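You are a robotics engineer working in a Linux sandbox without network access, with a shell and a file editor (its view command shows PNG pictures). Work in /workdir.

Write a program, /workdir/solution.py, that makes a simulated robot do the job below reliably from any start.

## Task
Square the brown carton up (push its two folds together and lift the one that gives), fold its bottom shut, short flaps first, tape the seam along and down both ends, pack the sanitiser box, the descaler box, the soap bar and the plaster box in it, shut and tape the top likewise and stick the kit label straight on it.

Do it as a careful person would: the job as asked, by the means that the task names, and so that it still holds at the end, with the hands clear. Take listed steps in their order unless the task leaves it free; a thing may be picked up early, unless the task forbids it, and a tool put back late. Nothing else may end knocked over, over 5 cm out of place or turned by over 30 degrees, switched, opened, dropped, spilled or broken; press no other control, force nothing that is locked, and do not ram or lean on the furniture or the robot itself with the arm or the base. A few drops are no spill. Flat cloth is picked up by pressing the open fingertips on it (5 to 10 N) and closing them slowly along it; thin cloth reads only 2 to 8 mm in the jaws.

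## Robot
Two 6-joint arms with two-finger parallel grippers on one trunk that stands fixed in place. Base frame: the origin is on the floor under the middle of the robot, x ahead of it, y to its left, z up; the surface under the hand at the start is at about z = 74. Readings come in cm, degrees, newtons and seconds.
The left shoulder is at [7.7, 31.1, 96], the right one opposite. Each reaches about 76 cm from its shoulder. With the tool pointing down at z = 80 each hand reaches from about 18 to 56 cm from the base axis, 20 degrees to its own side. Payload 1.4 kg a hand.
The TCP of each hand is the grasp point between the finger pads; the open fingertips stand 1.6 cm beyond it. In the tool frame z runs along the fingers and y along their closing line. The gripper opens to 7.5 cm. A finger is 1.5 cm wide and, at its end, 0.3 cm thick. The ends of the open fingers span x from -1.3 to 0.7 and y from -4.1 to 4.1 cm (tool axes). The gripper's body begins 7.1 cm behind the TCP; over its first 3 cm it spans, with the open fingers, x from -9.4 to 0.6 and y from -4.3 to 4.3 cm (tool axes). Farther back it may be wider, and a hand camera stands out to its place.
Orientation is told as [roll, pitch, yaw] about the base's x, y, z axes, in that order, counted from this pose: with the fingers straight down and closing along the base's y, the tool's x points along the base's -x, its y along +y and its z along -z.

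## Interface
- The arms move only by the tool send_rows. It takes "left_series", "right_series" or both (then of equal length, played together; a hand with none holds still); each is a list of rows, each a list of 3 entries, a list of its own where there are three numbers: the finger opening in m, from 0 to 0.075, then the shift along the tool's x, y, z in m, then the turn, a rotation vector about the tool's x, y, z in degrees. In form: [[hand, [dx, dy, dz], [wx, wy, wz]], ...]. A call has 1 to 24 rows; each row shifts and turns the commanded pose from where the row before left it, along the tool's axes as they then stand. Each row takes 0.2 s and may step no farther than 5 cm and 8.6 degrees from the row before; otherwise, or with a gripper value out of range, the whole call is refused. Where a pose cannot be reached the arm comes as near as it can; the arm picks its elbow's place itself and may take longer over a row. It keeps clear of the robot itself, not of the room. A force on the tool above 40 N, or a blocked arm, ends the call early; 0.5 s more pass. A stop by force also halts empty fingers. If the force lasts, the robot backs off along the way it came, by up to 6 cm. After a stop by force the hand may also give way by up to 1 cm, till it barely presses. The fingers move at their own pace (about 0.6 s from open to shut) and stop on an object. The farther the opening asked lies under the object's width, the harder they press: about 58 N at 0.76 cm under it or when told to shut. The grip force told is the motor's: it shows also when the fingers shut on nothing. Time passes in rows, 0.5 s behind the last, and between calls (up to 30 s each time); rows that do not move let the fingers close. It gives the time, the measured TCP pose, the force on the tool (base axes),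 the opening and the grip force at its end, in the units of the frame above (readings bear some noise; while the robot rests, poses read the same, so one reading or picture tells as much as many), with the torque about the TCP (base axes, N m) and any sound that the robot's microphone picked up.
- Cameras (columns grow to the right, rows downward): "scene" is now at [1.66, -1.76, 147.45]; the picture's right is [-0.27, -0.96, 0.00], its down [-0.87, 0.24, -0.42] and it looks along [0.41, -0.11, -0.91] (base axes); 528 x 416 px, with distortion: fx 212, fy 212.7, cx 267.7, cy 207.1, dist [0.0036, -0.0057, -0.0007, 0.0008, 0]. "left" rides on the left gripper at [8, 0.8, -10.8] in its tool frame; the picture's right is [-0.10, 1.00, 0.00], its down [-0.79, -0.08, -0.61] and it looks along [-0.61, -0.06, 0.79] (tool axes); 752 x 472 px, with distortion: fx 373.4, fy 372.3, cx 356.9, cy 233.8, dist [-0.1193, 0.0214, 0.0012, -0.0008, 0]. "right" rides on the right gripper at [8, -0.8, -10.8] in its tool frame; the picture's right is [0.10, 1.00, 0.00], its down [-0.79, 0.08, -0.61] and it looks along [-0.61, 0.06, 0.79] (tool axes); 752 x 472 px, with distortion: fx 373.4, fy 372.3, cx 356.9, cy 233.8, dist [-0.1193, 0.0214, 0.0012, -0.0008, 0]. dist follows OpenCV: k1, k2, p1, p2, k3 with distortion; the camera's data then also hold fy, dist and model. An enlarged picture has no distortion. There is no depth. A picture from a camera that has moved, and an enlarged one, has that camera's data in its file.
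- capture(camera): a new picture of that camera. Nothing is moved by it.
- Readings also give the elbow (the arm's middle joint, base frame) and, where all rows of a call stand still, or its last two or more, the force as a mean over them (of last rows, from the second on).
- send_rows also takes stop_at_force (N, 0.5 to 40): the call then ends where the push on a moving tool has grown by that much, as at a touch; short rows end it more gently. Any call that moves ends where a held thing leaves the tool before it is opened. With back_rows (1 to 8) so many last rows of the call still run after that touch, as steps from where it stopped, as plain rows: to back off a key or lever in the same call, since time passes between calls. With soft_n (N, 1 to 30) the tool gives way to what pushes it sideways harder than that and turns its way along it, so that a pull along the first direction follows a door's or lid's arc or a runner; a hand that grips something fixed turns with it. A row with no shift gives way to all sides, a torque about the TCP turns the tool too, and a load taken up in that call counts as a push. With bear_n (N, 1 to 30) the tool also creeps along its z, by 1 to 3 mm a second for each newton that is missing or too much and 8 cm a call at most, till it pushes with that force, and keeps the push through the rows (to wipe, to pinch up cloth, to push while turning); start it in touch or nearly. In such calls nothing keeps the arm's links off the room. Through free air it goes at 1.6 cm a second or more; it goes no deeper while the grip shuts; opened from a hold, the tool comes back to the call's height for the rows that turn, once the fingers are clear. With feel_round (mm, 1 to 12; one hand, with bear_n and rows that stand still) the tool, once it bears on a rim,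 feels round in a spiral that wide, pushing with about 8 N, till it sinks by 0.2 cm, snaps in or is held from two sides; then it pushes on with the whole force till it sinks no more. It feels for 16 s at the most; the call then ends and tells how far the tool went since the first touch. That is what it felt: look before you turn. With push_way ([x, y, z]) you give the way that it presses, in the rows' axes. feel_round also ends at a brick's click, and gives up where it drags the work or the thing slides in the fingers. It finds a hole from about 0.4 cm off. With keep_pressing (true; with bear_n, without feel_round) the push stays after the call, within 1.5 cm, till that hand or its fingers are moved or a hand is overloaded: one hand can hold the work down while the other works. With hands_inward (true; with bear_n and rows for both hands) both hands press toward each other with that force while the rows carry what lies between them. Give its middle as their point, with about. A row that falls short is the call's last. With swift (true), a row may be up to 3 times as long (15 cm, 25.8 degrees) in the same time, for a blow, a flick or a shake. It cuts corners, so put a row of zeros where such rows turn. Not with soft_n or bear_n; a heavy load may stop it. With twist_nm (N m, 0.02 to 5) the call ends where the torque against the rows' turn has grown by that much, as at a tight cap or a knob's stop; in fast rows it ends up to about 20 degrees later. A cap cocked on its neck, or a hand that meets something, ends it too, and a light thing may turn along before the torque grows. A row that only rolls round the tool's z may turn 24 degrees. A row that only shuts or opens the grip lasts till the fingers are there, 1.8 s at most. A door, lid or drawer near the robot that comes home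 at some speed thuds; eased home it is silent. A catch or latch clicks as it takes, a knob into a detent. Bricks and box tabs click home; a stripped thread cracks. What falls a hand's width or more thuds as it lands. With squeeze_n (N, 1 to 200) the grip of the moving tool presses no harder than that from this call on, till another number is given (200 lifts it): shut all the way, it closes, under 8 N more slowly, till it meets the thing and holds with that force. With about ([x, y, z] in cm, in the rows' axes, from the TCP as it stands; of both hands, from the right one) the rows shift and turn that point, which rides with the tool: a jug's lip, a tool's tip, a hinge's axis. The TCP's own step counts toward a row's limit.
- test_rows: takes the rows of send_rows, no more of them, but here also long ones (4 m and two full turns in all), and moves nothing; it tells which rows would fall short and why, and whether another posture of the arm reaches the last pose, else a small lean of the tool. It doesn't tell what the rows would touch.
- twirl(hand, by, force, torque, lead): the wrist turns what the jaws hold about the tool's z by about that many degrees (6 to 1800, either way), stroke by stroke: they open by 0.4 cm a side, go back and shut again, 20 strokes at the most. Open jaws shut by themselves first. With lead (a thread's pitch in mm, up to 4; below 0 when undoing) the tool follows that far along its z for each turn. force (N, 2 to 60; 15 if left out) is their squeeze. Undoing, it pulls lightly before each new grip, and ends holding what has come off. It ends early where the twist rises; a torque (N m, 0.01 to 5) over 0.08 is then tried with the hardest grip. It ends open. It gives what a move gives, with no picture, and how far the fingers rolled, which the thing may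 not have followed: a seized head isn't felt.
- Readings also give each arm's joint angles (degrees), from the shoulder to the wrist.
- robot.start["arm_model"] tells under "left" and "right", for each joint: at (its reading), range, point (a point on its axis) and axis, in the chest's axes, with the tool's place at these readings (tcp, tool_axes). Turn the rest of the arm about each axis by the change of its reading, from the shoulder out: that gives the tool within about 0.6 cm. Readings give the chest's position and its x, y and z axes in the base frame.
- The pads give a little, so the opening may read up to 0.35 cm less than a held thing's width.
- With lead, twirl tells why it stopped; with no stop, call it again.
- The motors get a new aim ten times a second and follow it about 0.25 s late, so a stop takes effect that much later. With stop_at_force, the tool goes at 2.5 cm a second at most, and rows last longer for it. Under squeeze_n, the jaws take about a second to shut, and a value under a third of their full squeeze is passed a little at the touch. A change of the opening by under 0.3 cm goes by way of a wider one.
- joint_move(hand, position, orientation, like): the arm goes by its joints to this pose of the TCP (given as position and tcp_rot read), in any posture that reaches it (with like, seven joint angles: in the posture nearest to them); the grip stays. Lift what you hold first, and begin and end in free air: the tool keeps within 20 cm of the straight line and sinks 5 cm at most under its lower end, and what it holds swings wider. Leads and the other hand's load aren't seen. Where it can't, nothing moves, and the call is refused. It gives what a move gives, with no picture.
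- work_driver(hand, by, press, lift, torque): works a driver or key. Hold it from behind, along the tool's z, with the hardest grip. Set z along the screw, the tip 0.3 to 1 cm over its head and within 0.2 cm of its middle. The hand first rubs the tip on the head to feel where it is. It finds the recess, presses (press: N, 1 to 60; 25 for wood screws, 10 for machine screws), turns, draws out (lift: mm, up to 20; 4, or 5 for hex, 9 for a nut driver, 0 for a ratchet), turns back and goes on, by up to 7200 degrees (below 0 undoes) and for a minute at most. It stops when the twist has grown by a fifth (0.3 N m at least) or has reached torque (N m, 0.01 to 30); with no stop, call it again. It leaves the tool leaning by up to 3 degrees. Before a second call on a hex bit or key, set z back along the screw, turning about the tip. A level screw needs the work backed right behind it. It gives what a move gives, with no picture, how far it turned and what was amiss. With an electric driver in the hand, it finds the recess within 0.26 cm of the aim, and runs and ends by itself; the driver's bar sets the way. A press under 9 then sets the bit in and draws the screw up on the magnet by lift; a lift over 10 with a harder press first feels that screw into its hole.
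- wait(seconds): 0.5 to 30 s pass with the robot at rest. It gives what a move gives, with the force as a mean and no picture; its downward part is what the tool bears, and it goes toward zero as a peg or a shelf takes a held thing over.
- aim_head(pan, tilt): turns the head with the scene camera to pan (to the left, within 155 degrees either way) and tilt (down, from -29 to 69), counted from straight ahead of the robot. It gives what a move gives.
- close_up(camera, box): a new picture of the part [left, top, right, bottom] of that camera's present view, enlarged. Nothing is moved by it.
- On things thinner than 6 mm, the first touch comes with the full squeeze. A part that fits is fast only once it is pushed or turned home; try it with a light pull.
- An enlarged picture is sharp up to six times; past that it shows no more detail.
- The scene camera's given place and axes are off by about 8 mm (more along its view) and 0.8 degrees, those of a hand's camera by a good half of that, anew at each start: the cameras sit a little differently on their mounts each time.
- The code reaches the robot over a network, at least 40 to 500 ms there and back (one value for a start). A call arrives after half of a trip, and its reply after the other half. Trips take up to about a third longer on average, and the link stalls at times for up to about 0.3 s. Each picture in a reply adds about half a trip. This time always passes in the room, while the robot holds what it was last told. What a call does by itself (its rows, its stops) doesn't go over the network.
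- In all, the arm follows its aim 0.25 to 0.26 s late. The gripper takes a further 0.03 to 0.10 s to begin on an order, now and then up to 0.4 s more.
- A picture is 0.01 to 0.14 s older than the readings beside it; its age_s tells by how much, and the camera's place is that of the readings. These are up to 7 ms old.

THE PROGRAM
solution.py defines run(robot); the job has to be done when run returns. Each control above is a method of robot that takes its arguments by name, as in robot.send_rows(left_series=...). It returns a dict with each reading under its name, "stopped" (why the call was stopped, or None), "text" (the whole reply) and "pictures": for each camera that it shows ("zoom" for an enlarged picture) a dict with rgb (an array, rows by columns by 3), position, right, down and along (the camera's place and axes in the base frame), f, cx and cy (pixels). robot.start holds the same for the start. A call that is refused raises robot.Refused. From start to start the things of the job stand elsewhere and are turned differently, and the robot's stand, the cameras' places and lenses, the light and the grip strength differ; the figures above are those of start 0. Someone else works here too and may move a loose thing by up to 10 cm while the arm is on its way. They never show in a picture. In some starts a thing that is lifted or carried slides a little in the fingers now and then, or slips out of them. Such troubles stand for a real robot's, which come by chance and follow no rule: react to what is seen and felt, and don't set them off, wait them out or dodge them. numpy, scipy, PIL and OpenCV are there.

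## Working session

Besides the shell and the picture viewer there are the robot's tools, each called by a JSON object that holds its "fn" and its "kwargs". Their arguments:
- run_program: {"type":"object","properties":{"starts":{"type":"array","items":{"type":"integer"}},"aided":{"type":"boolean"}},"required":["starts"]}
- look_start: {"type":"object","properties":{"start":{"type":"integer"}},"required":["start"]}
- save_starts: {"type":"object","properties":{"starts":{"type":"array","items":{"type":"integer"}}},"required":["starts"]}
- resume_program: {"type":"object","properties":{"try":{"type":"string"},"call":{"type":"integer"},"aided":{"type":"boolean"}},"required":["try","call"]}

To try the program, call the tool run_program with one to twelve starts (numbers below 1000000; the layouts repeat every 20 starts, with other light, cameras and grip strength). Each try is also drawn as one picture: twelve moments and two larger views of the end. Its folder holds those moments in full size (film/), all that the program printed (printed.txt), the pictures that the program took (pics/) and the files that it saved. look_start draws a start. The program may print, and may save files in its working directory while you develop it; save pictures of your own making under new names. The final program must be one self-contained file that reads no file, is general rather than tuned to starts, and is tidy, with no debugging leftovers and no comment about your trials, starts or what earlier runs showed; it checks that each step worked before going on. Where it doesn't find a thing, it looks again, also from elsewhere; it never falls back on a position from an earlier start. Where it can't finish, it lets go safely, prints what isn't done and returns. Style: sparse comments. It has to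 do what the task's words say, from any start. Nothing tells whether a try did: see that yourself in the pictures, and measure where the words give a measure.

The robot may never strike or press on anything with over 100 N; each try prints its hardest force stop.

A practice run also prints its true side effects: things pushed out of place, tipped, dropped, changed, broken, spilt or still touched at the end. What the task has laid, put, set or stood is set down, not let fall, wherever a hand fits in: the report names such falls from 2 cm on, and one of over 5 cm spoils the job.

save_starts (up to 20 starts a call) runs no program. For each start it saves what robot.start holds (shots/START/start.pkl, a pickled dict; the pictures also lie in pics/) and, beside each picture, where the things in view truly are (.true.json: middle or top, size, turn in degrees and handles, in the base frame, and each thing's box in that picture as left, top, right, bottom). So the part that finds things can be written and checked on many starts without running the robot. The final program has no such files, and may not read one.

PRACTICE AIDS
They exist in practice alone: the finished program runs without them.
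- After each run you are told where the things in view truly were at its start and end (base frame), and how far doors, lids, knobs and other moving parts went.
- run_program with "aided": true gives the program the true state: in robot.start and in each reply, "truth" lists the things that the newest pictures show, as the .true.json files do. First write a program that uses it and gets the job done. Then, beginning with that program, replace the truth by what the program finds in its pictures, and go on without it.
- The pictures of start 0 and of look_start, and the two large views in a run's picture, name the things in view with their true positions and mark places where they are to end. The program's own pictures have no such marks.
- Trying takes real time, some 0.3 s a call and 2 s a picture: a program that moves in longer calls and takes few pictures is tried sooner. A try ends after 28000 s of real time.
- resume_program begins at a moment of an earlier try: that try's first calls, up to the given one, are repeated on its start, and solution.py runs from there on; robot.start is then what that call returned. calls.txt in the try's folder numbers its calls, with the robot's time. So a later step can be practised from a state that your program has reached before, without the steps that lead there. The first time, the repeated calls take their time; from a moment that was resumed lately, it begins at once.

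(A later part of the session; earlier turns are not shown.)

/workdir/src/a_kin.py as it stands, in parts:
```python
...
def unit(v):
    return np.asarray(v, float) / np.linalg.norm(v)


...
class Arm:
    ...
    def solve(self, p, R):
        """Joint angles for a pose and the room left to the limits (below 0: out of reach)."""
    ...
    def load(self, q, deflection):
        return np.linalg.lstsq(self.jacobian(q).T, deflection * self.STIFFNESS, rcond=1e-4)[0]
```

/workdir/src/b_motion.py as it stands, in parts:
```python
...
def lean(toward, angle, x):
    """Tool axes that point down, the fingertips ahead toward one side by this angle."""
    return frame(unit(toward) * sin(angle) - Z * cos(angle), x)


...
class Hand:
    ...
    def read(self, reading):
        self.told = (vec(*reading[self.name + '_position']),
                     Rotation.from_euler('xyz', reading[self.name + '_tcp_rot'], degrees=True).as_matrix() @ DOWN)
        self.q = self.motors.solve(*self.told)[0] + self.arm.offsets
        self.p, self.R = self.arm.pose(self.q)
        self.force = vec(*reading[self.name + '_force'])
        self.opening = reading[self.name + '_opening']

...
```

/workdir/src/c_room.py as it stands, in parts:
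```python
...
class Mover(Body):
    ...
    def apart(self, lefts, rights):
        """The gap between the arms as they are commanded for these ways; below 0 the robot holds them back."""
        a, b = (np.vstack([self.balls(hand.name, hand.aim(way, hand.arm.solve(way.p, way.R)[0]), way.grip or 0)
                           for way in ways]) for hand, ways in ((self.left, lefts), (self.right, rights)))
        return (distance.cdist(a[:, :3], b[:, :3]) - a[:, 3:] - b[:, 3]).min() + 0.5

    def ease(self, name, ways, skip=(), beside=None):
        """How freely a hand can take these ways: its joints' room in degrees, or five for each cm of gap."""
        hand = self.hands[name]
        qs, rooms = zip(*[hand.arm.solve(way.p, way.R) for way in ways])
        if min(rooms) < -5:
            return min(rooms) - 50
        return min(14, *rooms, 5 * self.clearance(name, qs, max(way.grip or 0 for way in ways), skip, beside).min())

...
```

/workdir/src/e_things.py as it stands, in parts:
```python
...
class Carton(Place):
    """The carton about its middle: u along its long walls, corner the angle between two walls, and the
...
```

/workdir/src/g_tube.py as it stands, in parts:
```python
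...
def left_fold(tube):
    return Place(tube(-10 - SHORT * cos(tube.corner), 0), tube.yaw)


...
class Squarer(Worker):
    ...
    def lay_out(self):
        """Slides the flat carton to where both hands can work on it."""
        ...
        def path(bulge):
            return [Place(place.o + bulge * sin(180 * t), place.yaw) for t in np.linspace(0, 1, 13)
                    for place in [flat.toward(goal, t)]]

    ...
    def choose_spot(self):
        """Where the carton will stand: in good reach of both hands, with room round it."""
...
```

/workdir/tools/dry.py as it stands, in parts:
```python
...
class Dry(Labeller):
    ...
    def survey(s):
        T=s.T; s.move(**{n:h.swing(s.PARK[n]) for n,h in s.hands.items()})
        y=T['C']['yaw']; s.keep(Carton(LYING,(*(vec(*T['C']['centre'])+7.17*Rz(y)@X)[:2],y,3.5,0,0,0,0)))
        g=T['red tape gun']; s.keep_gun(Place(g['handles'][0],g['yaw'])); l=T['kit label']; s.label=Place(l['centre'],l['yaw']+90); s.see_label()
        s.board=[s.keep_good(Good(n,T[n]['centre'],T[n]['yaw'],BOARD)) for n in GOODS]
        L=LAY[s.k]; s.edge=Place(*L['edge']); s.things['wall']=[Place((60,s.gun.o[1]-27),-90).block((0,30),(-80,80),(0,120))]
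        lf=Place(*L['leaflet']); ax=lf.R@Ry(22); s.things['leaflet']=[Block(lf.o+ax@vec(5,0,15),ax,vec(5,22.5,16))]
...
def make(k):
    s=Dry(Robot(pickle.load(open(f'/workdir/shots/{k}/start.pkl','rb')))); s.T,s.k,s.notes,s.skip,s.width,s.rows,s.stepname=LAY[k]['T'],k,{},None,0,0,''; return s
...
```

```bash
cd /workdir; ls -la --time-style=full-iso runs/114_start22/ | head -20; for k in 20 22 23; do grep '^==' runs/114_start$k/log.txt | tr '\n' ';'; echo; done; ls runs/114_start22/pics | wc -l; ls -l --time-style=full-iso runs/114_start*/log.txt | cut -c30-; nproc
```

```text
total 29152
drwxr-xr-x   4 agent agent     4096 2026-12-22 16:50:28.927179789 +0000 .
drwxr-xr-x 162 agent agent     4096 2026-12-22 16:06:44.867297632 +0000 ..
-rw-r--r--   1 agent agent    14873 1970-01-01 00:00:00.000000000 +0000 calls.txt
drwxr-xr-x   2 agent agent     4096 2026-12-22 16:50:28.855179792 +0000 film
-rw-r--r--   1 agent agent  1282908 1970-01-01 00:00:00.000000000 +0000 film.png
-rw-r--r--   1 agent agent   112703 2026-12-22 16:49:23.407182731 +0000 log.txt
-rw-r--r--   1 agent agent 28251563 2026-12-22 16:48:25.487185332 +0000 looks.pkl
drwxr-xr-x   2 agent agent    12288 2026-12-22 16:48:25.452978166 +0000 pics
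-rw-r--r--   1 agent agent      510 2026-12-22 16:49:20.557245175 +0000 printed.txt
-rw-r--r--   1 agent agent      128 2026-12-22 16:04:57.145319245 +0000 solution.py
-rw-r--r--   1 agent agent   138663 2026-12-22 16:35:54.651219051 +0000 states.pkl
== 0 survey call 0 t 0;== 1 choose_spot call 54 t 102;== 2 crack call 55 t 104;== 3 open_up call 88 t 185;== 4 stand call 109 t 237;== 5 true_up call 127 t 278;== 6 start_near_flap call 149 t 325;== 7 shut_short_flaps call 180 t 385;== 8 bend_long_flap left call 226 t 485;== 9 bend_long_flap right call 244 t 522;== 10 tape call 263 t 561;== 11 turn_over call 334 t 729;== 12 splay call 361 t 792;== 13 pack sanitiser box call 392 t 852;== 14 pack descaler box call 512 t 1065;== 15 pack soap bar call 541 t 1110;== 16 pack plaster box call 573 t 1165;== 17 start_near_flap call 601 t 1209;== 18 shut_short_flaps call 639 t 1288;== 19 bend_long_flap left call 682 t 1386;== 20 bend_long_flap right call 709 t 1435;== 21 tape call 728 t 1474;== 22 take_label call 897 t 1852;== end call 936 t 1904;
== 0 survey call 0 t 0;== 1 choose_spot call 54 t 100;== 2 crack call 55 t 101;== 3 open_up call 77 t 151;== 4 stand call 98 t 205;== 5 true_up call 117 t 248;== 6 start_near_flap call 139 t 294;== 7 shut_short_flaps call 171 t 355;== 8 bend_long_flap left call 263 t 548;== 9 bend_long_flap right call 296 t 611;== 10 tape call 315 t 650;== 11 turn_over call 456 t 973;== end call 684 t 1462;
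== 0 survey call 0 t 0;== 1 choose_spot call 55 t 118;== 2 crack call 56 t 119;== 3 open_up call 118 t 278;== 4 stand call 139 t 337;== 5 true_up call 156 t 381;== 6 start_near_flap call 176 t 431;== 7 shut_short_flaps call 208 t 499;== 8 bend_long_flap left call 253 t 606;== 9 bend_long_flap right call 271 t 648;== 10 tape call 290 t 691;== 11 turn_over call 367 t 883;== end call 602 t 1451;
196
10 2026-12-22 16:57:55.063159753 +0000 runs/114_start20/log.txt
61 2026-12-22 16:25:40.187246646 +0000 runs/114_start21/log.txt
03 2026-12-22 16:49:23.407182731 +0000 runs/114_start22/log.txt
47 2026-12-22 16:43:58.395197327 +0000 runs/114_start23/log.txt
64 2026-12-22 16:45:32.915193082 +0000 runs/114_start24/log.txt
47 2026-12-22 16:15:20.231274488 +0000 runs/114_start25/log.txt
75 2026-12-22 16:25:55.315245967 +0000 runs/114_start27/log.txt
65 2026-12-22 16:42:34.247201106 +0000 runs/114_start29/log.txt
66 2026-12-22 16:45:48.283192392 +0000 runs/114_start31/log.txt
45 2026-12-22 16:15:55.259272915 +0000 runs/114_start34/log.txt
19 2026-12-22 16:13:51.103278490 +0000 runs/114_start35/log.txt
52 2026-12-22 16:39:10.144936531 +0000 runs/114_start37/log.txt
2
```

```bash
cd /workdir; cat tools/dry.py; cat tools/sec.sh tools/dryall.sh; cat tools/looks.py
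```

```text
# dry.py starts... : runs the whole plan with ideal arms and true places; prints tight spots
import sys,pickle,os,json,glob,time,traceback,numpy as np
sys.path.insert(0,'/workdir/dev'); import dbg
S=dbg.load(); globals().update({k:v for k,v in S.__dict__.items() if not k.startswith('__')})
LAY=pickle.load(open('/workdir/dev/layouts.pkl','rb')); LAST=int(os.environ.get('LAST',99)); FIRST=int(os.environ.get('FIRST',0))
class Robot:
    Refused=RuntimeError
    def __init__(s,st): s.start=st
    def send_rows(s,left_series=None,right_series=None,**k):
        for g,d,w in (left_series or [])+(right_series or []): assert norm(d)<=.05 and norm(w)<=8.6 and 0<=g<=.075,(g,d,w)
        return dict(text='',stopped=None)
    def __getattr__(s,n): return lambda **k:dict(text='')
points=Grasp.points
S.find_paper=lambda v,g,*a:g; S.find_label=lambda v:None
class Dry(Labeller):
    def look(s,*a): pass
    def survey(s):
        T=s.T; s.move(**{n:h.swing(s.PARK[n]) for n,h in s.hands.items()})
        y=T['C']['yaw']; s.keep(Carton(LYING,(*(vec(*T['C']['centre'])+7.17*Rz(y)@X)[:2],y,3.5,0,0,0,0)))
        g=T['red tape gun']; s.keep_gun(Place(g['handles'][0],g['yaw'])); l=T['kit label']; s.label=Place(l['centre'],l['yaw']+90); s.see_label()
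        s.board=[s.keep_good(Good(n,T[n]['centre'],T[n]['yaw'],BOARD)) for n in GOODS]
        L=LAY[s.k]; s.edge=Place(*L['edge']); s.things['wall']=[Place((60,s.gun.o[1]-27),-90).block((0,30),(-80,80),(0,120))]
        lf=Place(*L['leaflet']); ax=lf.R@Ry(22); s.things['leaflet']=[Block(lf.o+ax@vec(5,0,15),ax,vec(5,22.5,16))]
    def seek(s,what,find,half,last=None,views=()): return last
    def see_carton(s,*guesses,flaps=(),corners=(),by_tape=0):
        c=s.carton
        if s.stepname=='crack': c=c.changed(flaps={PORT:-25})
        return s.keep(c)
    def refit(s,c,flaps=()): return s.keep(c)
    def confirm(s,*a): pass
    def grip_card(s,*n): s.move(hold=3,**{k:s.hands[k].goal._replace(grip=0) for k in n})
    def touch(s,n,way,force=6): s.move(**{n:raised(way,1.2)}); return True
    def confirm_carton(s): pass
    def sight_gun(s): return TAPING
    def seam_taped(s): s.attempt=3; return True
    def packed(s,n): return n not in s.things
    def take_good(s,n,good,*g): s.width=good.size[1]; super().take_good(n,good,*g)
    def take_gun(s,*a): s.width=2.17; super().take_gun(*a)
    def travel(s,n,way,skip=(),**o):
        s.skip=skip; super().travel(n,way,skip,**o); s.skip=None
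    def play(s,plans,**o):
        super().play(plans,**o); s.rows+=len(next(iter(plans.values())))
        N=len(next(iter(plans.values()))); by=[f.name for f in traceback.extract_stack() if '/src/' in f.filename and f.name not in('move','go','play','insist','set_grip','both','roll')][-1:]
        def cb(n,i):
            h=s.hands[n]; w,c=plans[n][i][:2] if n in plans else (h.goal,h.command); b=s.balls(n,h.arm.solve(*c)[0],w.grip); return b[:len(b)-len(s.loads[n])] if 0 else np.delete(b,np.s_[45:45+len(s.loads[n])],0)
        for i in {*range(0,N,2),N-1}:
            a,b=cb(LEFT,i),cb(RIGHT,i); g=(distance.cdist(a[:,:3],b[:,:3])-a[:,3:]-b[:,3]).min()
            for what,v in ('ARM',g),('BODY',gaps(np.vstack([a,b]),s.things['stand']).min()):
                key=(s.stepname,by[0] if by and by[0]!=s.stepname else '','',what)
                if v<(1 if what=='ARM' else 0): s.notes[key]=min(v,s.notes.get(key,99))
        for n,pl in plans.items():
            h=s.hands[n]; w=pl[-1][0]; h.p,h.R=w.p,w.R; h.q=h.arm.solve(w.p,w.R)[0]; h.opening=max(w.grip,s.width if w.grip==0 and (len(s.loads[n]) or any(f.name.startswith("take") for f in traceback.extract_stack(limit=5)) or h.opening>1 and sys._getframe(2).f_code.co_name.startswith(('take','go'))) else 0)
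            if any(f.name=='roll' for f in traceback.extract_stack(limit=6)) and s.carton.local(points(TAPING,h,GUN_ROLLER))[0]<-11.5: h.p=h.p-Z
            if n==RIGHT and any(f.name=='roll' for f in traceback.extract_stack(limit=6)) and s.carton.local(points(TAPING,h,GUN_ROLLER))[2]>s.carton.top+1 and w.force@s.carton.u<-1: h.p=h.p-2*s.carton.u
            qs,rooms=zip(*[h.arm.solve(e[0].p,e[0].R) for e in pl]); by=[f.name for f in traceback.extract_stack() if '/src/' in f.filename and f.name not in('move','go','play','insist','set_grip','both','roll')][-2:] or ['']
            def note(what,v): key=(s.stepname,'/'.join(b for b in by if b!=s.stepname),n[0],what); s.notes[key]=min(v,s.notes.get(key,99))
            if min(rooms)<1: note('room',min(rooms))
            keys=[k for k,b in s.things.items() for _ in b]+['arm']; g=s.clearance(n,qs,max(w.grip,h.opening))
            for k,v in zip(keys,g):
                trav=s.skip is not None and k not in s.skip
                if k not in('stand','arm') and v<((1 if k=='carton' else .5) if trav else -9 if k in('carton','table') or by[-1].startswith(('take','put','stick')) and k not in('wall','leaflet') else .3): note(k,v)
        return True
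def make(k):
    s=Dry(Robot(pickle.load(open(f'/workdir/shots/{k}/start.pkl','rb')))); s.T,s.k,s.notes,s.skip,s.width,s.rows,s.stepname=LAY[k]['T'],k,{},None,0,0,''; return s
def one(k):
    s=make(k); t0=time.time(); slides=[]; miss=0
    rel=[]; pg=s.put_good; s.put_good=lambda n,g,*a:(rel.append(f'{n[0]}{a[1]}:{g.o[0]:.0f},{g.o[1]:.0f}'),pg(n,g,*a))
    sl=s.slide; s.slide=lambda g:(slides.append((g.o[:2].round().tolist(),g.yaw)),sl(g))
    for i,step in enumerate([x for _,p in plan(s) for x in p][:LAST+1]):
        s.stepname=step[0].__name__
        if i==FIRST: s.notes={}
        try: step[0](*step[1:])
        except Trouble as t: print(k,'TROUBLE',i,s.stepname,t,[f.name for f in traceback.extract_tb(t.__traceback__)][1:-2]); break
    print(k,'spot',s.spot.o[:2],round(s.spot.yaw),'slides',len(slides),s.pinch and tuple(s.pinch),*rel,f'{time.time()-t0:.0f}s',*(['guessed',miss] if miss else []))
    if s.notes: print('    ','; '.join(f"{' '.join(filter(None,key))} {v:.1f}" for key,v in s.notes.items()))
if __name__=='__main__':
    for k in sys.argv[1:]: one(int(k))
#!/bin/bash
# sec.sh run from to [v]: log between two step numbers; v keeps the move lines
awk -v a="$2" -v b="$3" '/^== /{on=($2>=a && $2<=b)} on' /workdir/runs/$1/log.txt | if [ -n "$4" ]; then cat; else grep -v "^ *[0-9]* [LR] "; fi | sed 's/  */ /g;s/\[ /[/g;s/ \]/]/g;s/None/-/g;s/\. / /g;s/\.\]/]/g;s/-0\([] ]\)/0\1/g'
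#!/bin/bash
cd /workdir; python tools/dry.py 0 1 2 3 4 5 6 7 8 9 > /tmp/o1 2>&1 & python tools/dry.py 10 11 12 13 14 15 16 17 18 19 > /tmp/o2 2>&1; wait; cat /tmp/o1 /tmp/o2
# looks.py run cols k... : sheet of saved looks with the hidden parts tinted and the true/kept carton drawn
import sys; sys.path.insert(0,'/workdir/dev'); import dbg; S=dbg.load(); globals().update({k:v for k,v in S.__dict__.items() if not k.startswith('__')})
def show(ims,cols,w=None,name='a'):
    ims=[i if i.ndim==3 else np.dstack([i]*3) for i in ims]; ims=[i if i.dtype==np.uint8 else (np.clip(i,0,1)*255).astype(np.uint8) for i in ims]
    w=w or min(528,1400//cols); ims=[cv2.resize(i,(w,w*i.shape[0]//i.shape[1]),interpolation=cv2.INTER_AREA) for i in ims]; h=max(i.shape[0] for i in ims)
    A=np.zeros((h*((len(ims)+cols-1)//cols),w*cols,3),np.uint8)
    for n,i in enumerate(ims): A[n//cols*h:n//cols*h+i.shape[0],n%cols*w:n%cols*w+w]=i
    cv2.imwrite(f'/workdir/view/{name}.png',A[...,::-1])
def draw(v,c=None,tag='',col=(255,255,0)):
    im=(np.clip(v.rgb*1.2,0,1)*255).astype(np.uint8); im[...,2][v.clear==0]//=2
    if c:
        p,w=c.lines(v.eye,c.panels())
        for a,b in zip(v.project(p-w/4),v.project(p+w/4)): cv2.line(im,a.round().astype(int).tolist(),b.round().astype(int).tolist(),col,1)
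    cv2.putText(im,tag,(5,24),0,.8,(255,0,0),2); return im
if __name__=='__main__':
    Ls=dbg.read_looks(S,sys.argv[1]); ims=[]
    for k in sys.argv[3:]:
        bare=k.endswith('b'); k=int(k.rstrip('b')); k=k if k>0 else len(Ls)+1+k
        ims.append(draw(dbg.view_of(S,Ls[k-1]),None if bare else Ls[min(k,len(Ls)-1)]['carton'],f"{k} {Ls[k-1]['by']}"))
    show(ims,int(sys.argv[2]))
```

```bash
cd /workdir; cat > /tmp/c1.py <<'E'
import sys; sys.path.insert(0,'/workdir/tools')
from dry import *
flats={}
for k in range(20):
    s=make(k); s.survey(); s.choose_spot(); s.stepname='crack'; s.lay_out(); flats[k]=s.carton.values
pickle.dump(flats,open('/tmp/flats.pkl','wb'))
for k,v in flats.items(): print(k,v[:3],end='; ')
E
time python /tmp/c1.py; tools/sec.sh 114_start25 2 2 v | cut -c1-170 | head -40
```

```text
0 [ 46. -20. -90.]; 1 [  44.  -28. -100.]; 2 [ 48.  -14.5 -81. ]; 3 [ 50. -20. -90.]; 4 [ 49. -22. -90.]; 5 [  45.  -20. -100.]; 6 [ 46. -20. -90.]; 7 [ 45. -26. -95.]; 8 [ 46. -18. -90.]; 9 [ 48. -22. -90.]; 10 [ 46. -14. -90.]; 11 [ 45. -12. -85.]; 12 [ 46. -20. -90.]; 13 [ 47. -24. -90.]; 14 [ 45. -18. -80.]; 15 [ 46. -14. -90.]; 16 [ 46. -24. -90.]; 17 [  46.  -24. -100.]; 18 [ 46. -20. -90.]; 19 [ 45. -14. -90.]; == 2 crack call 55 t 102
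 flat#29 lyi [32 -27 -92 4 0 0 0 0] m=0.95 err [0.2 -0.3 0] 0.7 2.0 [0, 0, -, 0]
 58 L [32 -16.7 79.2] err [-0.1 0 0] [0 -1 0] F [-2 2 0] o 0.02 ld 0.8 bw=178 C[31.6 -25.9 72] 89 up[1 0 0]
 59 R [31.3 -33.4 79.2] err [-0.9 0.1 -0.1] [0 2 0] F [1 -1 0] o 0.03 ld 0.7 bw=178 C[31.6 -25.9 72] 89 up[1 0 0]
 61 L [32 -16.7 76.2] err [-0.4 0.1 0] [1 0 0] F [1 2 10] o 0.02 ld 5.8 bw=178 C[31.6 -25.8 71.9] 89 up[1 0 0]
 61 R [31.3 -33.4 76.2] err [-0.5 0.1 0.4] [0 1 0] F [-3 -2 19] o 0.03 ld 2.0
 62 L [45.6 -9.7 76.2] err [0.4 0.4 -0.1] [0 0 0] F [-4 1 6] o 0.02 ld 4.5 bw=178 C[43.9 -19.3 71.9] 82 up[1 -0.1 0]
 62 R [42.6 -26.2 76.2] err [-0.4 -0.1 0.4] [0 1 0] F [-6 -2 12] o 0.03 ld 1.9
 63 L [46 -9.3 81.1] err [-0.1 0 -0.5] [0 0 0] F [0 0 -2] o 0.02 ld 2.2 bw=178 C[43.8 -19.3 72] 81 up[1 -0.2 0]
 63 R [42.2 -26.4 81.6] err [0.1 -0.2 -0.2] [0 0 -1] F [0 1 -2] o 0.03 ld 1.1
 65 L [26 47 102] err [-0.8 -0.3 -0.2] [-1 1 0] F [1 2 1] o 0.02 ld 0.8 bw=178 C[43.8 -19.3 72] 81 up[1 -0.2 0]
 66 R [26 -47 102] err [0 -0.1 0.1] [-1 -1 0] F [0 1 -1] o 0.03 ld 0.8 bw=178 C[43.7 -20.5 74.6] 81 up[1 -0.2 0]
 flat#31 lyi [44 -21 -99 4 0 0 0 0] m=0.95 err [-0.1 -0.3 -0.1] 0.1 2.0 [-, 0, -, -]
 69 L [41.7 -18.5 79.2] err [-0.1 -0.5 0.1] [-1 -1 0] F [-3 4 1] o 0.02 ld 0.8 bw=178 C[43.8 -19.3 72] 81 up[1 -0.2 0]
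 70 right hand out of reach, approached as far as the arm can: row 24 (row 24: the arm would meet the other arm; short by 0.9 cm and 2.0 degrees)
 71 R [29.5 -23.2 76.9] err [-0.2 -0.7 0.6] [0 0 2] F [0 0 1] o 0.03 ld 1.3 bw=178 C[43.8 -19.3 72] 81 up[1 -0.2 0]
 72 left hand out of reach, approached as far as the arm can: row 1 (row 1: the arm would meet the other arm; short by 1.4 cm and 2.0 degrees)
 72 right hand out of reach, approached as far as the arm can: row 1 (row 1: the arm would meet the other arm; short by 1.1 cm and 2.0 degrees)
 72 L [41.7 -18.5 79.2] err [-0.1 -0.6 0.1] [-1 -1 0] F [-1 2 0] o 0.02 ld 1.0 bw=178 C[43.8 -19.3 72] 81 up[1 -0.2 0]
 72 R [29.5 -23.2 76.9] err [-0.2 -0.7 0.6] [0 0 2] F [0 -1 0] o 0.03 ld 2.3
 73 L [41.7 -18.5 79.2] err [0.1 -0.4 0] [-1 -1 0] F [-1 0 0] o 0.02 ld 1.4 bw=178 C[43.8 -19.3 72] 81 up[1 -0.2 0]
 73 R [29.5 -23.2 76.9] err [-0.4 -0.3 0.5] [0 0 3] F [0 0 1] o 0.03 ld 2.2
 75 R [29.5 -23.2 74.4] err [-0.2 -0.3 2.6] [0 0 3] F [0 -1 1] o 0.03 ld 4.0 bw=178 C[43.8 -19.3 72] 81 up[1 -0.2 0]
 76 L [41.7 -18.5 76.9] err [0.3 -0.7 -0.2] [-1 0 0] F [-3 3 6] o 0.02 ld 2.4 bw=178 C[44 -19.5 72] 81 up[1 -0.2 0]
 77 left hand out of reach, approached as far as the arm can: row 8 (row 8: the arm would meet the other arm; short by 0.5 cm and 1.0 degrees)
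 77 L [41.7 -18.5 76.7] err [0.1 -0.9 -0.4] [-1 0 0] F [-2 1 19] o 0.02 ld 11.1 bw=178 C[44.1 -19.6 71.9] 81 up[1 -0.2 0]
 78 right hand out of reach, approached as far as the arm can: row 1 (row 1: the arm would meet the other arm; short by 1.9 cm and 1.0 degrees)
 78 R [31 -23.5 77.3] err [-1.8 -0.1 -0.3] [0 0 3] F [0 -1 1] o 0.03 ld 4.5 bw=178 C[44.1 -19.6 71.9] 81 up[1 -0.2 0]
 79 R [31 -23.5 77.5] err [-2.5 0 -0.5] [-1 1 3] F [-2 1 1] o 0.03 ld 5.2 bw=178 C[44.1 -19.6 71.9] 81 up[1 -0.2 0]
!! crack, try 1: the fingertip has not found the flap's edge
 80 L [41.8 -19.4 76.3] err [1.4 -0.8 0.5] [-1 -2 2] F [-2 2 3] o 0.02 ld 2.7 bw=178 C[44.9 -20.3 72] 79 up[1 -0.2 0]
 80 R [28.5 -23.5 77] err [-4.5 -0.9 -0.9] [-3 4 3] F [1 -1 -1] o 0.03 ld 4.6
 81 right hand out of reach, approached as far as the arm can: row 4 (row 4: the arm would meet the robot's body; short by 0.5 cm and 1.0 degrees)
 81 L [43.2 -20.2 76.8] err [1.8 -0.4 0] [0 -4 3] F [-4 4 2] o 0.02 ld 2.2 bw=178 C[45.1 -20.4 72] 79 up[1 -0.2 0]
 81 R [24 -24.4 76.1] err [-3.8 -1.1 -0.4] [-3 3 2] F [1 -1 -1] o 0.03 ld 3.9
 82 L [43.2 -20.2 76.8] err [2.1 -0.2 0.1] [0 -5 3] F [-3 3 1] o 1.5 ld 2.5 bw=178 C[44.9 -20.7 72] 79 up[1 -0.2 0]
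 83 L [42.8 -17.9 83.8] err [1.2 0.2 -1.2] [1 -4 3] F [2 -4 1] o 1.5 ld 2.2 bw=178 C[44.8 -20.6 72] 79 up[1 -0.2 0]
 84 R [24 -24.4 76.1] err [-4 -1.1 -0.3] [-3 3 3] F [0 -1 -2] o 1.51 ld 4.1 bw=178 C[44.8 -20.6 72] 79 up[1 -0.2 0]
 85 right hand out of reach, approached as far as the arm can: row 1 (row 1: the arm would meet the robot's body; short by 1.7 cm and 2.0 degrees)
 85 R [20.8 -24.9 83.7] err [-0.8 -0.7 -7.9] [-3 3 3] F [2 0 -1] o 1.51 ld 8.5 bw=178 C[44.8 -20.6 72] 79 up[1 -0.2 0]
real	0m59.917s
user	0m59.524s
sys	0m0.221s
```

```bash
cd /workdir; cat > /tmp/c2.py <<'E'
import sys; sys.path.insert(0,'/workdir/tools')
from dry import *
flats=pickle.load(open('/tmp/flats.pkl','rb')); flats[25]=vec(44,-21,-99,3.5,0,0,0,0)
s=make(0); s.survey()
def trial(v,hs,az,pa,flip,ang,xr=0):
    at=left_fold(Carton(LYING,v)); out=(at(*hs)-s.left.arm.base)*vec(1,1,0); out=Rz(az)@out
    H=lean(out,ang,Rz(xr)@-out); push=unit(at(*hs)-at(pa,-12))
    th=lambda a:lean(at.v,a,Rz(90*flip)@at.v)
    L=[tip(at(*hs,1.5),H,-11*Z-3*push,0),tip(at(*hs,4),H,grip=0)]
    Rr=[tip(at(pa,-13.9,1.5),th(0),grip=0),tip(at(pa,-12.3,.3),th(0),3*push,0),tip(at(pa,-11.8,.1),th(38),5*push,0),tip(at(pa,-9.4,5.6),th(38),5*Z,0)]
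    return s.apart(L,Rr),s.ease(LEFT,L,s.BARE+('gun','feeder','wall','leaflet',*GOODS)),min(s.right.arm.solve(w.p,w.R)[1] for w in Rr)
for hs,az,pa,flip,xr in [((16,-2),0,22,1,0),((16,-2),0,24,1,0),((16,-2),-20,22,1,0),((16,-2),-20,24,1,0),((15,1),0,24,1,0),((15,1),-20,24,1,0),((13,2),0,24,1,0),((13,2),-15,24,1,0),((16,-2),0,22,-1,0),((16,-2),0,22,1,60),((16,-2),0,22,1,-60)]:
    r=[max((trial(v,hs,az,pa,flip,a,xr) for a in (30,38,44)),key=lambda t:min(8,t[1])) for v in flats.values()]
    r=np.array(r); print(hs,az,pa,flip,xr,'apart',r[:,0].min().round(1),np.median(r[:,0]).round(1),r[-1,0].round(1),'easeL',np.sort(r[:,1])[:4],'roomR',np.sort(r[:,2])[:3])
E
python /tmp/c2.py
```

```text
(16, -2) 0 22 1 0 apart -2.0 -1.1 -1.5 easeL [1.4 5.6 7.2 8.6] roomR [-1.4 -0.7  2. ]
(16, -2) 0 24 1 0 apart -0.9 0.2 -0.7 easeL [1.4 5.6 7.2 8.6] roomR [-2.4 -0.8  0.2]
(16, -2) -20 22 1 0 apart -0.3 1.5 0.4 easeL [-2.1  2.   3.6  5.1] roomR [-1.4 -0.7  2. ]
(16, -2) -20 24 1 0 apart 1.0 2.2 1.9 easeL [-2.1  2.   3.6  5.1] roomR [-2.4 -0.8  0.2]
(15, 1) 0 24 1 0 apart 1.4 2.8 1.8 easeL [-4.   0.9  3.   4. ] roomR [-2.4 -0.8  0.2]
(15, 1) -20 24 1 0 apart 3.5 5.1 4.6 easeL [-57.6  -2.7  -0.5   0.4] roomR [-2.4 -0.8  0.2]
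(13, 2) 0 24 1 0 apart 3.2 4.7 3.6 easeL [-1.3  4.1  6.2  6.6] roomR [-2.4 -0.8  0.2]
(13, 2) -15 24 1 0 apart 4.9 6.3 5.3 easeL [-3.3  2.1  4.1  4.6] roomR [-2.4 -0.8  0.2]
(16, -2) 0 22 -1 0 apart -4.1 -2.5 -3.7 easeL [1.4 5.6 7.2 8.6] roomR [4.2 5.5 7.3]
(16, -2) 0 22 1 60 apart -2.2 -0.2 -2.2 easeL [8.5 9.  9.4 9.5] roomR [-1.4 -0.7  2. ]
(16, -2) 0 22 1 -60 apart -3.8 -3.3 -2.8 easeL [8.5 9.  9.4 9.5] roomR [-1.4 -0.7  2. ]
```

```bash
cd /workdir; python - <<'E'
src=open('/tmp/c2.py').read().split('for hs,az')[0]
exec(src)
for hs,az,pa,flip,xr in [((15,-2),az,23,1,xr) for az in (0,-12,-24,-36) for xr in (0,25,50)]:
    r=[max((trial(v,hs,az,pa,flip,a,xr)+(a,) for a in (30,38,44)),key=lambda t:min(6,t[1])) for v in flats.values()]
    r=np.array(r); print(hs,az,pa,flip,xr,'apart',np.sort(r[:,0])[:3],np.median(r[:,0]).round(1),'easeL',np.sort(r[:,1])[:4],'lean',r[:,3].mean().round(),r[:,3].max(),'roomR',np.sort(r[:,2])[:3])
E
tools/sec.sh 114_start34 3 4 v | cut -c1-150 | head -24
```

```text
(15, -2) 0 23 1 0 apart [-1.  -0.8 -0.8] 0.1 easeL [ 4.3  8.2  8.7 10.4] lean 38.0 44.0 roomR [-1.6 -1.2  1.2]
(15, -2) 0 23 1 25 apart [0.6 1.3 1.3] 2.0 easeL [6.3 6.3 6.5 7.4] lean 37.0 44.0 roomR [-1.6 -1.2  1.2]
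(15, -2) 0 23 1 50 apart [-0.6 -0.2  0.4] 1.1 easeL [6.9 8.2 8.3 8.3] lean 34.0 44.0 roomR [-1.6 -1.2  1.2]
(15, -2) -12 23 1 0 apart [0.3 0.3 0.3] 1.6 easeL [3.  7.4 7.4 9.1] lean 38.0 44.0 roomR [-1.6 -1.2  1.2]
(15, -2) -12 23 1 25 apart [2.  2.2 2.3] 2.7 easeL [2.5 6.8 7.1 8.5] lean 38.0 44.0 roomR [-1.6 -1.2  1.2]
(15, -2) -12 23 1 50 apart [1.6 2.7 2.7] 3.9 easeL [4.9 6.2 6.7 9.2] lean 37.0 44.0 roomR [-1.6 -1.2  1.2]
(15, -2) -24 23 1 0 apart [1.2 1.2 1.3] 2.3 easeL [-0.8  3.5  5.3  6.6] lean 38.0 44.0 roomR [-1.6 -1.2  1.2]
(15, -2) -24 23 1 25 apart [2.7 2.9 3. ] 3.6 easeL [-3.8  0.5  2.2  3.6] lean 38.0 44.0 roomR [-1.6 -1.2  1.2]
(15, -2) -24 23 1 50 apart [3.9 4.  4.2] 4.6 easeL [-3.1  1.2  2.9  4.2] lean 38.0 44.0 roomR [-1.6 -1.2  1.2]
(15, -2) -36 23 1 0 apart [2.1 2.1 2.1] 2.9 easeL [-57.2  -2.8  -1.1   0.2] lean 40.0 44.0 roomR [-1.6 -1.2  1.2]
(15, -2) -36 23 1 25 apart [3.6 3.6 3.6] 4.8 easeL [-62.4 -58.1 -56.4 -55.1] lean 40.0 44.0 roomR [-1.6 -1.2  1.2]
(15, -2) -36 23 1 50 apart [4.6 4.6 4.6] 5.5 easeL [-63.4 -59.1 -57.4 -56.1] lean 40.0 44.0 roomR [-1.6 -1.2  1.2]
== 3 open_up call 112 t 238
 see#37 lyi [46 -21 -81 4 0 -25 0 0] m=0.98 err [-0.2 -0.3 -0.2] 0.3 2.0 [-, -26, 0, 0]
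 115 L [31.1 -19.5 83.1] err [-0.2 0.1 -0.2] [0 0 0] F [-1 4 1] o 0.0 ld 0.6 bbf=-26 bw=178 C[44.9 -20.1 73.3] -88 up[1 0.2 -0.2]
 116 R [44.7 -39.9 79.3] err [-0.2 0 -0.1] [0 0 0] F [-3 0 0] o 0.0 ld 1.0 bbf=-26 bw=178 C[45.1 -20.2 73.8] -82 up[1 0.2 0]
 117 L [31.4 -21.4 77.3] err [-0.1 0.2 -0.2] [1 0 0] F [-1 4 0] o 0.0 ld 0.5 bbf=-26 bw=178 C[45.1 -20.2 73.8] -82 up[1 0.2 0]
 117 R [44.7 -39.9 79.3] err [-0.1 0 -0.1] [0 0 0] F [-3 1 0] o 0.0 ld 0.9
 118 L [31.4 -21.4 77.3] err [0.3 -0.7 0.7] [-2 -1 0] F [-1 3 0] o 0.0 ld 1.2 bbf=-26 bw=178 C[45.1 -20.2 73.8] -82 up[1 0.2 0]
 119 L [31.4 -21.4 77.3] err [-0.3 0.2 -0.5] [1 0 0] F [0 -1 1] o 0.0 ld 1.4 bbf=-26 bw=178 C[45.1 -20.2 73.8] -82 up[1 0.2 0]
 121 L [34.6 -21.4 75.4] err [-0.5 -0.3 0.5] [0 1 -1] F [-2 3 4] o 0.0 ld 2.7 bbf=-26 bw=178 C[45.4 -20.2 73.8] -83 up[1 0.2 0]
 121 R [44.7 -39.9 75.4] err [0 0.1 0.1] [0 -1 0] F [0 -1 2] o 0.0 ld 1.2
 122 L [34.6 -21.4 75.4] err [-0.8 -0.4 0] [0 1 -1] F [-4 0 15] o 0.0 ld 9.5 bbf=-26 bw=178 C[45.4 -20.2 73.8] -83 up[1 0.2 0]
 123 L [34.6 -21.4 75.4] err [-0.7 -0.5 0.1] [0 1 -1] F [-4 1 16] o 0.0 ld 8.0 bbf=-26 bw=178 C[45.4 -20.2 73.8] -83 up[1 0.2 0]
 123 R [44.5 -38.4 75.4] err [-0.2 0.2 0.2] [1 0 0] F [3 -6 2] o 0.0 ld 3.1
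 125 R [41.9 -23.3 88.1] err [-0.9 0.4 -0.3] [1 3 0] F [4 -2 0] o 0.0 ld 1.5 bbf=-26 bw=80 lw=100 C[44.1 -12.3 81.4] -80 up[1 0.2 0]
 127 R [43.8 -34.5 84.4] err [0.1 -0.2 0.1] [0 0 0] F [-3 1 1] o 0.0 ld 0.8 bbf=-26 bw=118 lw=62 C[44.9 -16.8 80.3] -80 up[1 0.2 0]
 128 L [30.7 -21.5 79.1] err [0 0.2 -0.7] [1 0 0] F [2 -4 -1] o 0.0 ld 1.6 bbf=-26 bw=130 lw=50 C[45 -17.9 79.4] -81 up[1 0.2 0]
 129 left hand out of reach, approached as far as the arm can: row 2 (row 2: the arm would meet the other arm; short by 3.1 cm and 1.0 degrees)
 130 L [26 47 102] err [15.2 -57 -13.3] [38 -10 -85] F [-1 4 -1] o 0.0 ld 62.2 lw=48 bw=132 bbf=-25 C[43.2 -15.8 78.9] 87 up[1 0 0]
 131 R [26 -47 102] err [0 0.1 0.4] [0 0 0] F [1 0 1] o 0.0 ld 0.9 lw=48 bw=132 bbf=-25 C[43.2 -15.8 78.9] 87 up[1 0 0]
 see#39 lyi [44 -16 -92 49 0 -25 0 0] m=0.98 err [0 -0.3 -0.1] -0.1 47.9 [0, -25, 0, 0]
 settle l3>6 r1>1
== 4 stand call 133 t 286
 see#40 lyi [44 -16 -92 49 0 -25 0 0] m=0.98 err [0 -0.3 -0.1] -0.1 47.9 [0, -25, 0, 0]
 135 left hand out of reach, approached as far as the arm can: row 14 (row 14: the arm would meet the robot's body; short by 1.0 cm and 2.0 degrees)
```

```bash
cd /workdir; for k in 20 21 22 23 24 27 29 31 37; do echo "-- $k"; tools/sec.sh 114_start$k 6 9 | grep -E "press|^!!|see#" | grep -A1 -E "press" | grep -v '^--' | sed 's/ inv / /;s/m=[0-9.]* err \[[^]]*\] [-0-9.]* //' | cut -c1-110 | head -7; done; tools/sec.sh 114_start21 7 7 v | sed -n '12,24p' | cut -c1-175
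```

```text
-- 20
 press l 136 r 5.1 side 0.8 lean 39 f 4.5 [-0.3 -0.4 -0.1] 2.34953410431946 88.7 [139, -19, -2, -1]
 see#46 [43 -19 -24 88 80 -18 -1 -1] 88.4 [82, -19, -1, -1]
 press r 139 r 5.6 side -0.2 lean 18 f 8.1 [-0.8 -0.1 -0.1] -0.6206110175020072 86.2 [133, -30, -1, -1]
 press r 144 r 5.9 side -0.2 lean 21 f 5.7 [0 -0.1 -0.1] -1.146455362625396 94.3 [82, -30, 144, -1]
 see#50 [43 -19 -23 90 82 -19 86 -1] 89.6 [82, -20, 87, -1]
 press l 87 r 4.5 side 0.4 lean 41 f 6.5 [0.4 0 -0.2] 1.6017916030135524 87.2 [90, 90, 90, 0]
 see#53 [43 -21 -20 88 82 49 86 0] 87.3 [85, 51, 89, 0]
-- 21
 press l 131 r 5.1 side 0.6 lean 44 f 4.5 [-0.3 -0.2 -0.1] 1.0034317657893794 90.0 [133, -21, 0, -1]
 see#46 [41 -29 -29 90 78 -19 1 0] 89.9 [78, -20, 0, -1]
 press r 137 r 5.6 side -0.1 lean 19 f 10.5 [-1 -0.1 -0.1] -1.663574038601105 86.4 [130, -30, 0, -1]
 press r 145 r 5.6 side -0.2 lean 21 f 4.5 [-0.3 -0.2 -0.1] -1.663574038601105 92.8 [78, -30, 148, -1]
 see#50 [42 -29 -27 89 80 -19 88 0] 89.5 [78, -20, 88, -1]
 press l 87 r 0.9 side 0.1 lean 53 f 8.9 [0 -0.5 -0.1] 2.466526925751637 87.4 [78, 5, 88, 1]
 see#53 [40 -31 -19 87 80 5 88 1] 87.4 [78, 5, 88, 1]
-- 22
 press l 134 r 5.3 side 0.7 lean 39 f 4.5 [-0.2 -0.2 -0.1] 0.0037145977324613 87.7 [138, -18, 0, -1]
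 see#44 [43 -19 -24 87 80 -18 1 -1] 87.5 [81, -, 0, -1]
 press r 138 r 5.6 side -0.0 lean 18 f 6.9 [-1.1 -0.2 0.3] -2.213733777616639 86.2 [133, -28, 0, -1]
 press r 187 r 1.2 side 0.2 lean 30 f 8.1 [-1.4 -0.4 -0.1] -2.9526605697214805 87.1 [81, -30, 34, -1]
 see#48 [43 -18 -19 87 80 -19 30 -1] 87.1 [81, -, 30, -1]
 press r 138 r 5.7 side -0.1 lean 18 f 6.9 [-0.9 -0.1 -0.1] -2.2801613333652 86.3 [132, -29, 30, -1]
 press r 147 r 5.8 side -0.3 lean 21 f 4.5 [0.1 -0.1 0] -1.0165308106125934 93.3 [81, -29, 146, -1]
-- 23
 press l 135 r 5.3 side 0.8 lean 39 f 4.5 [-0.1 -0.4 -0.1] 2.3442362024141516 88.5 [138, -23, 0, -1]
 see#50 [43 -19 -24 88 78 -23 0 -1] 88.4 [82, -23, 0, -1]
 press r 138 r 5.5 side -0.1 lean 18 f 8.1 [-0.6 -0.1 -0.1] -0.6830517541242216 86.2 [133, -30, 0, -1]
 press r 144 r 6.5 side -0.3 lean 20 f 5.7 [0 -0.2 -0.1] -1.2085804024882805 94.4 [82, -30, 144, -1]
 see#54 [43 -19 -22 89 78 -23 85 -1] 89.5 [82, -23, 88, -1]
 press l 88 r 4.8 side 0.4 lean 42 f 6.5 [0.5 -0.2 -0.2] 1.298673602241145 87.2 [90, 90, 90, 0]
 see#57 [43 -20 -18 88 78 50 85 0] 87.2 [85, 51, 89, 0]
-- 24
 press l 137 r 5.2 side 0.8 lean 38 f 4.5 [-0.2 -0.2 -0.1] 0.6767458008260903 89.6 [140, -22, 0, -1]
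 see#49 [42 -19 -25 89 80 -20 0 -1] 89.3 [82, -21, 0, -1]
 press r 139 r 5.6 side -0.1 lean 18 f 8.1 [-0.7 0 -0.1] -1.146186916917813 86.2 [134, -30, 0, -1]
 press r 146 r 6.5 side -0.2 lean 20 f 5.7 [0.2 0 -0.1] -1.146186916917813 94.2 [82, -30, 144, -1]
 see#53 [42 -19 -23 89 80 -20 86 -1] 89.5 [82, -22, 87, -1]
 press l 87 r 4.6 side 0.3 lean 41 f 6.5 [0.1 0.1 -0.1] 3.5544272703003656 87.3 [90, 90, 90, 0]
 see#56 [42 -20 -19 87 80 50 86 0] 87.2 [85, 51, 89, 0]
-- 27
 press l 127 r 4.8 side 0.4 lean 44 f 4.5 [-0.3 -0.4 -0.1] 1.1510164724439704 87.3 [129, -19, -1, -1]
 see#46 [43 -23 -26 87 82 -19 1 -1] 87.3 [76, -19, -1, -1]
 press r 141 r 5.4 side -0.2 lean 18 f 8.1 [-1.3 -0.4 -0.1] -2.2499183077292315 86.4 [131, -30, -1, -1]
 press r 143 r 5.8 side -0.1 lean 21 f 4.5 [-0.1 -0.5 0] -0.9715635660702304 94.4 [79, -30, 144, -1]
 see#50 [43 -23 -23 90 82 -19 86 -1] 89.5 [79, -19, 87, -1]
 press l 83 r 1.0 side 0.7 lean 47 f 0.0 [0.2 -1.2 -0.1] 2.355936020684581 87.2 [79, 9, 88, 0]
!! bend long flap, try 1: a move was stopped: stopped in row 4 (left hand): the force on the tool passed its l
-- 29
 press l 136 r 5.3 side 0.7 lean 38 f 4.5 [-0.1 -0.2 -0.1] 0.5351521018744734 89.6 [141, -20, -2, -1]
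 see#46 [41 -20 -23 89 82 -19 -1 -1] 89.5 [83, -20, -2, -1]
 press r 140 r 5.6 side -0.2 lean 18 f 8.1 [-0.8 0 -0.1] -0.6178047952913559 86.2 [134, -28, -1, -1]
 press r 145 r 5.8 side -0.2 lean 21 f 5.7 [0 0 -0.1] -1.1477257856080243 93.8 [83, -28, 145, -1]
 see#50 [42 -18 -21 90 82 -19 86 -1] 89.7 [83, -20, 87, -1]
 press l 86 r 5.0 side 0.4 lean 42 f 6.5 [0.3 -0.1 -0.1] 2.1676944063447223 87.3 [90, 90, 90, 0]
 see#53 [42 -19 -17 87 82 52 86 -1] 87.2 [85, 51, 89, 0]
-- 31
 press l 137 r 5.3 side 0.7 lean 39 f 4.5 [-0.2 -0.3 -0.1] 0.2329513144501263 89.4 [138, -24, -2, -1]
 see#58 [42 -20 -27 89 82 -23 0 -1] 89.4 [82, -, -1, -1]
 press r 140 r 5.5 side -0.0 lean 18 f 5.7 [-0.6 -0.2 -0.1] -0.3366084011985251 86.0 [136, -30, -1, -1]
 press r 145 r 6.2 side -0.2 lean 20 f 6.9 [-0.7 -0.2 -0.1] -1.1050942922890812 87.4 [82, -30, 151, -1]
 see#62 [42 -20 -27 90 85 -26 92 -1] 90.1 [82, -, 92, -1]
 press l 90 r 6.5 side -0.4 lean 51 f 6.5 [0.2 0 -0.1] 5.452966193092614 87.2 [90, 90, 92, 0]
 see#65 [42 -20 -21 87 85 51 92 1] 87.2 [85, 51, 92, 0]
-- 37
 press l 138 r 5.3 side 0.8 lean 39 f 4.5 [-0.3 -0.1 -0.1] 0.6258135496591564 90.6 [140, -19, 0, -1]
 see#46 [41 -23 -27 91 82 -19 -1 -1] 90.2 [83, -19, 0, -1]
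 press r 138 r 5.2 side 0.1 lean 18 f 4.5 [-1.3 0 0] -1.5156136929902004 86.4 [131, -28, 0, -1]
 press r 144 r 5.4 side -0.2 lean 22 f 4.5 [-0.4 -0.1 -0.1] -1.5156136929902004 94.0 [82, -29, 146, -1]
 see#50 [42 -22 -25 89 80 -19 87 -1] 89.4 [82, -19, 88, -1]
 press l 88 r 6.7 side -0.5 lean 51 f 6.5 [0.2 -0.1 -0.1] 1.2010257276014755 87.2 [90, 90, 90, 0]
 see#53 [42 -22 -24 88 80 51 87 0] 87.2 [85, 51, 90, 0]
 204 R [-6.2 -0.1 21.3] err [0.1 0 0] [-1 0 0] F [1 1 1] o 0.01 ld 0.8 bbf=-28 lbf=78 bw=91 lw=89 rw=89 C[41.7 -28.5 86.4] -28 up[0 0 -1]
 205 R [-5.3 -0.1 19.3] err [0.1 -0.2 -0.8] [-1 1 0] F [-1 1 3] o 0.01 ld 0.8 bbf=-28 lbf=95 lw=90 bw=90 rw=90 C[41.8 -28.6 86.4] -27 up[0 0 -1]
 205 L [1.8 9 21.2] err [-0.2 0.4 -0.1] [1 0 0] F [0 -1 4] o 0.27 ld 5.6
 206 R [-6.2 0.1 16.6] err [0.2 -0.2 -0.6] [0 0 0] F [1 -1 2] o 0.01 ld 1.4 lbf=121 bbf=-28 lw=87 bw=93 rw=87 C[41.4 -28.3 86.3] -29 up[0 0 -1]
 206 L [1.8 9 21.2] err [-0.1 0.6 -0.1] [1 0 0] F [0 -1 4] o 0.27 ld 4.9
 207 R [-7.7 0.1 15] err [1.6 0 0] [-1 -3 -1] F [3 -1 3] o 0.01 ld 2.3 bbf=-30 lbf=127 lw=87 bw=93 C[41.2 -28.3 86.2] -30 up[0 0 -1]
 207 L [1.8 9 21.2] err [-0.1 0.4 -0.1] [1 0 0] F [0 -1 4] o 0.27 ld 4.9
 208 R [-7.9 -0.1 14.8] err [1.8 0.1 0.1] [-2 -4 -1] F [3 -1 2] o 0.01 ld 2.8 bbf=-30 lbf=128 lw=86 bw=94 C[41.2 -28.3 86.2] -30 up[0 0 -1]
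 208 L [1.8 9 21.2] err [-0.1 0.4 -0.1] [1 0 0] F [0 -1 4] o 0.27 ld 4.9
 209 R [-7.9 -0.2 14.8] err [1.7 0.1 -0.1] [-2 -4 -1] F [3 -1 3] o 0.01 ld 2.9 bbf=-30 lbf=129 lw=86 bw=94 C[41.2 -28.3 86.2] -30 up[0 0 -1]
 209 L [1.8 9 21.2] err [-0.1 0.4 -0.1] [1 0 0] F [-1 -1 4] o 0.27 ld 4.9
 210 R [-7.9 -0.2 14.8] err [1.7 0.1 -0.1] [-2 -4 -1] F [3 -1 3] o 0.01 ld 3.1 bbf=-30 lbf=129 lw=86 bw=94 C[41.2 -28.3 86.2] -30 up[0 0 -1]
 210 L [1.8 9 21.2] err [-0.1 0.4 -0.1] [1 0 0] F [-1 -1 3] o 0.27 ld 4.9
```

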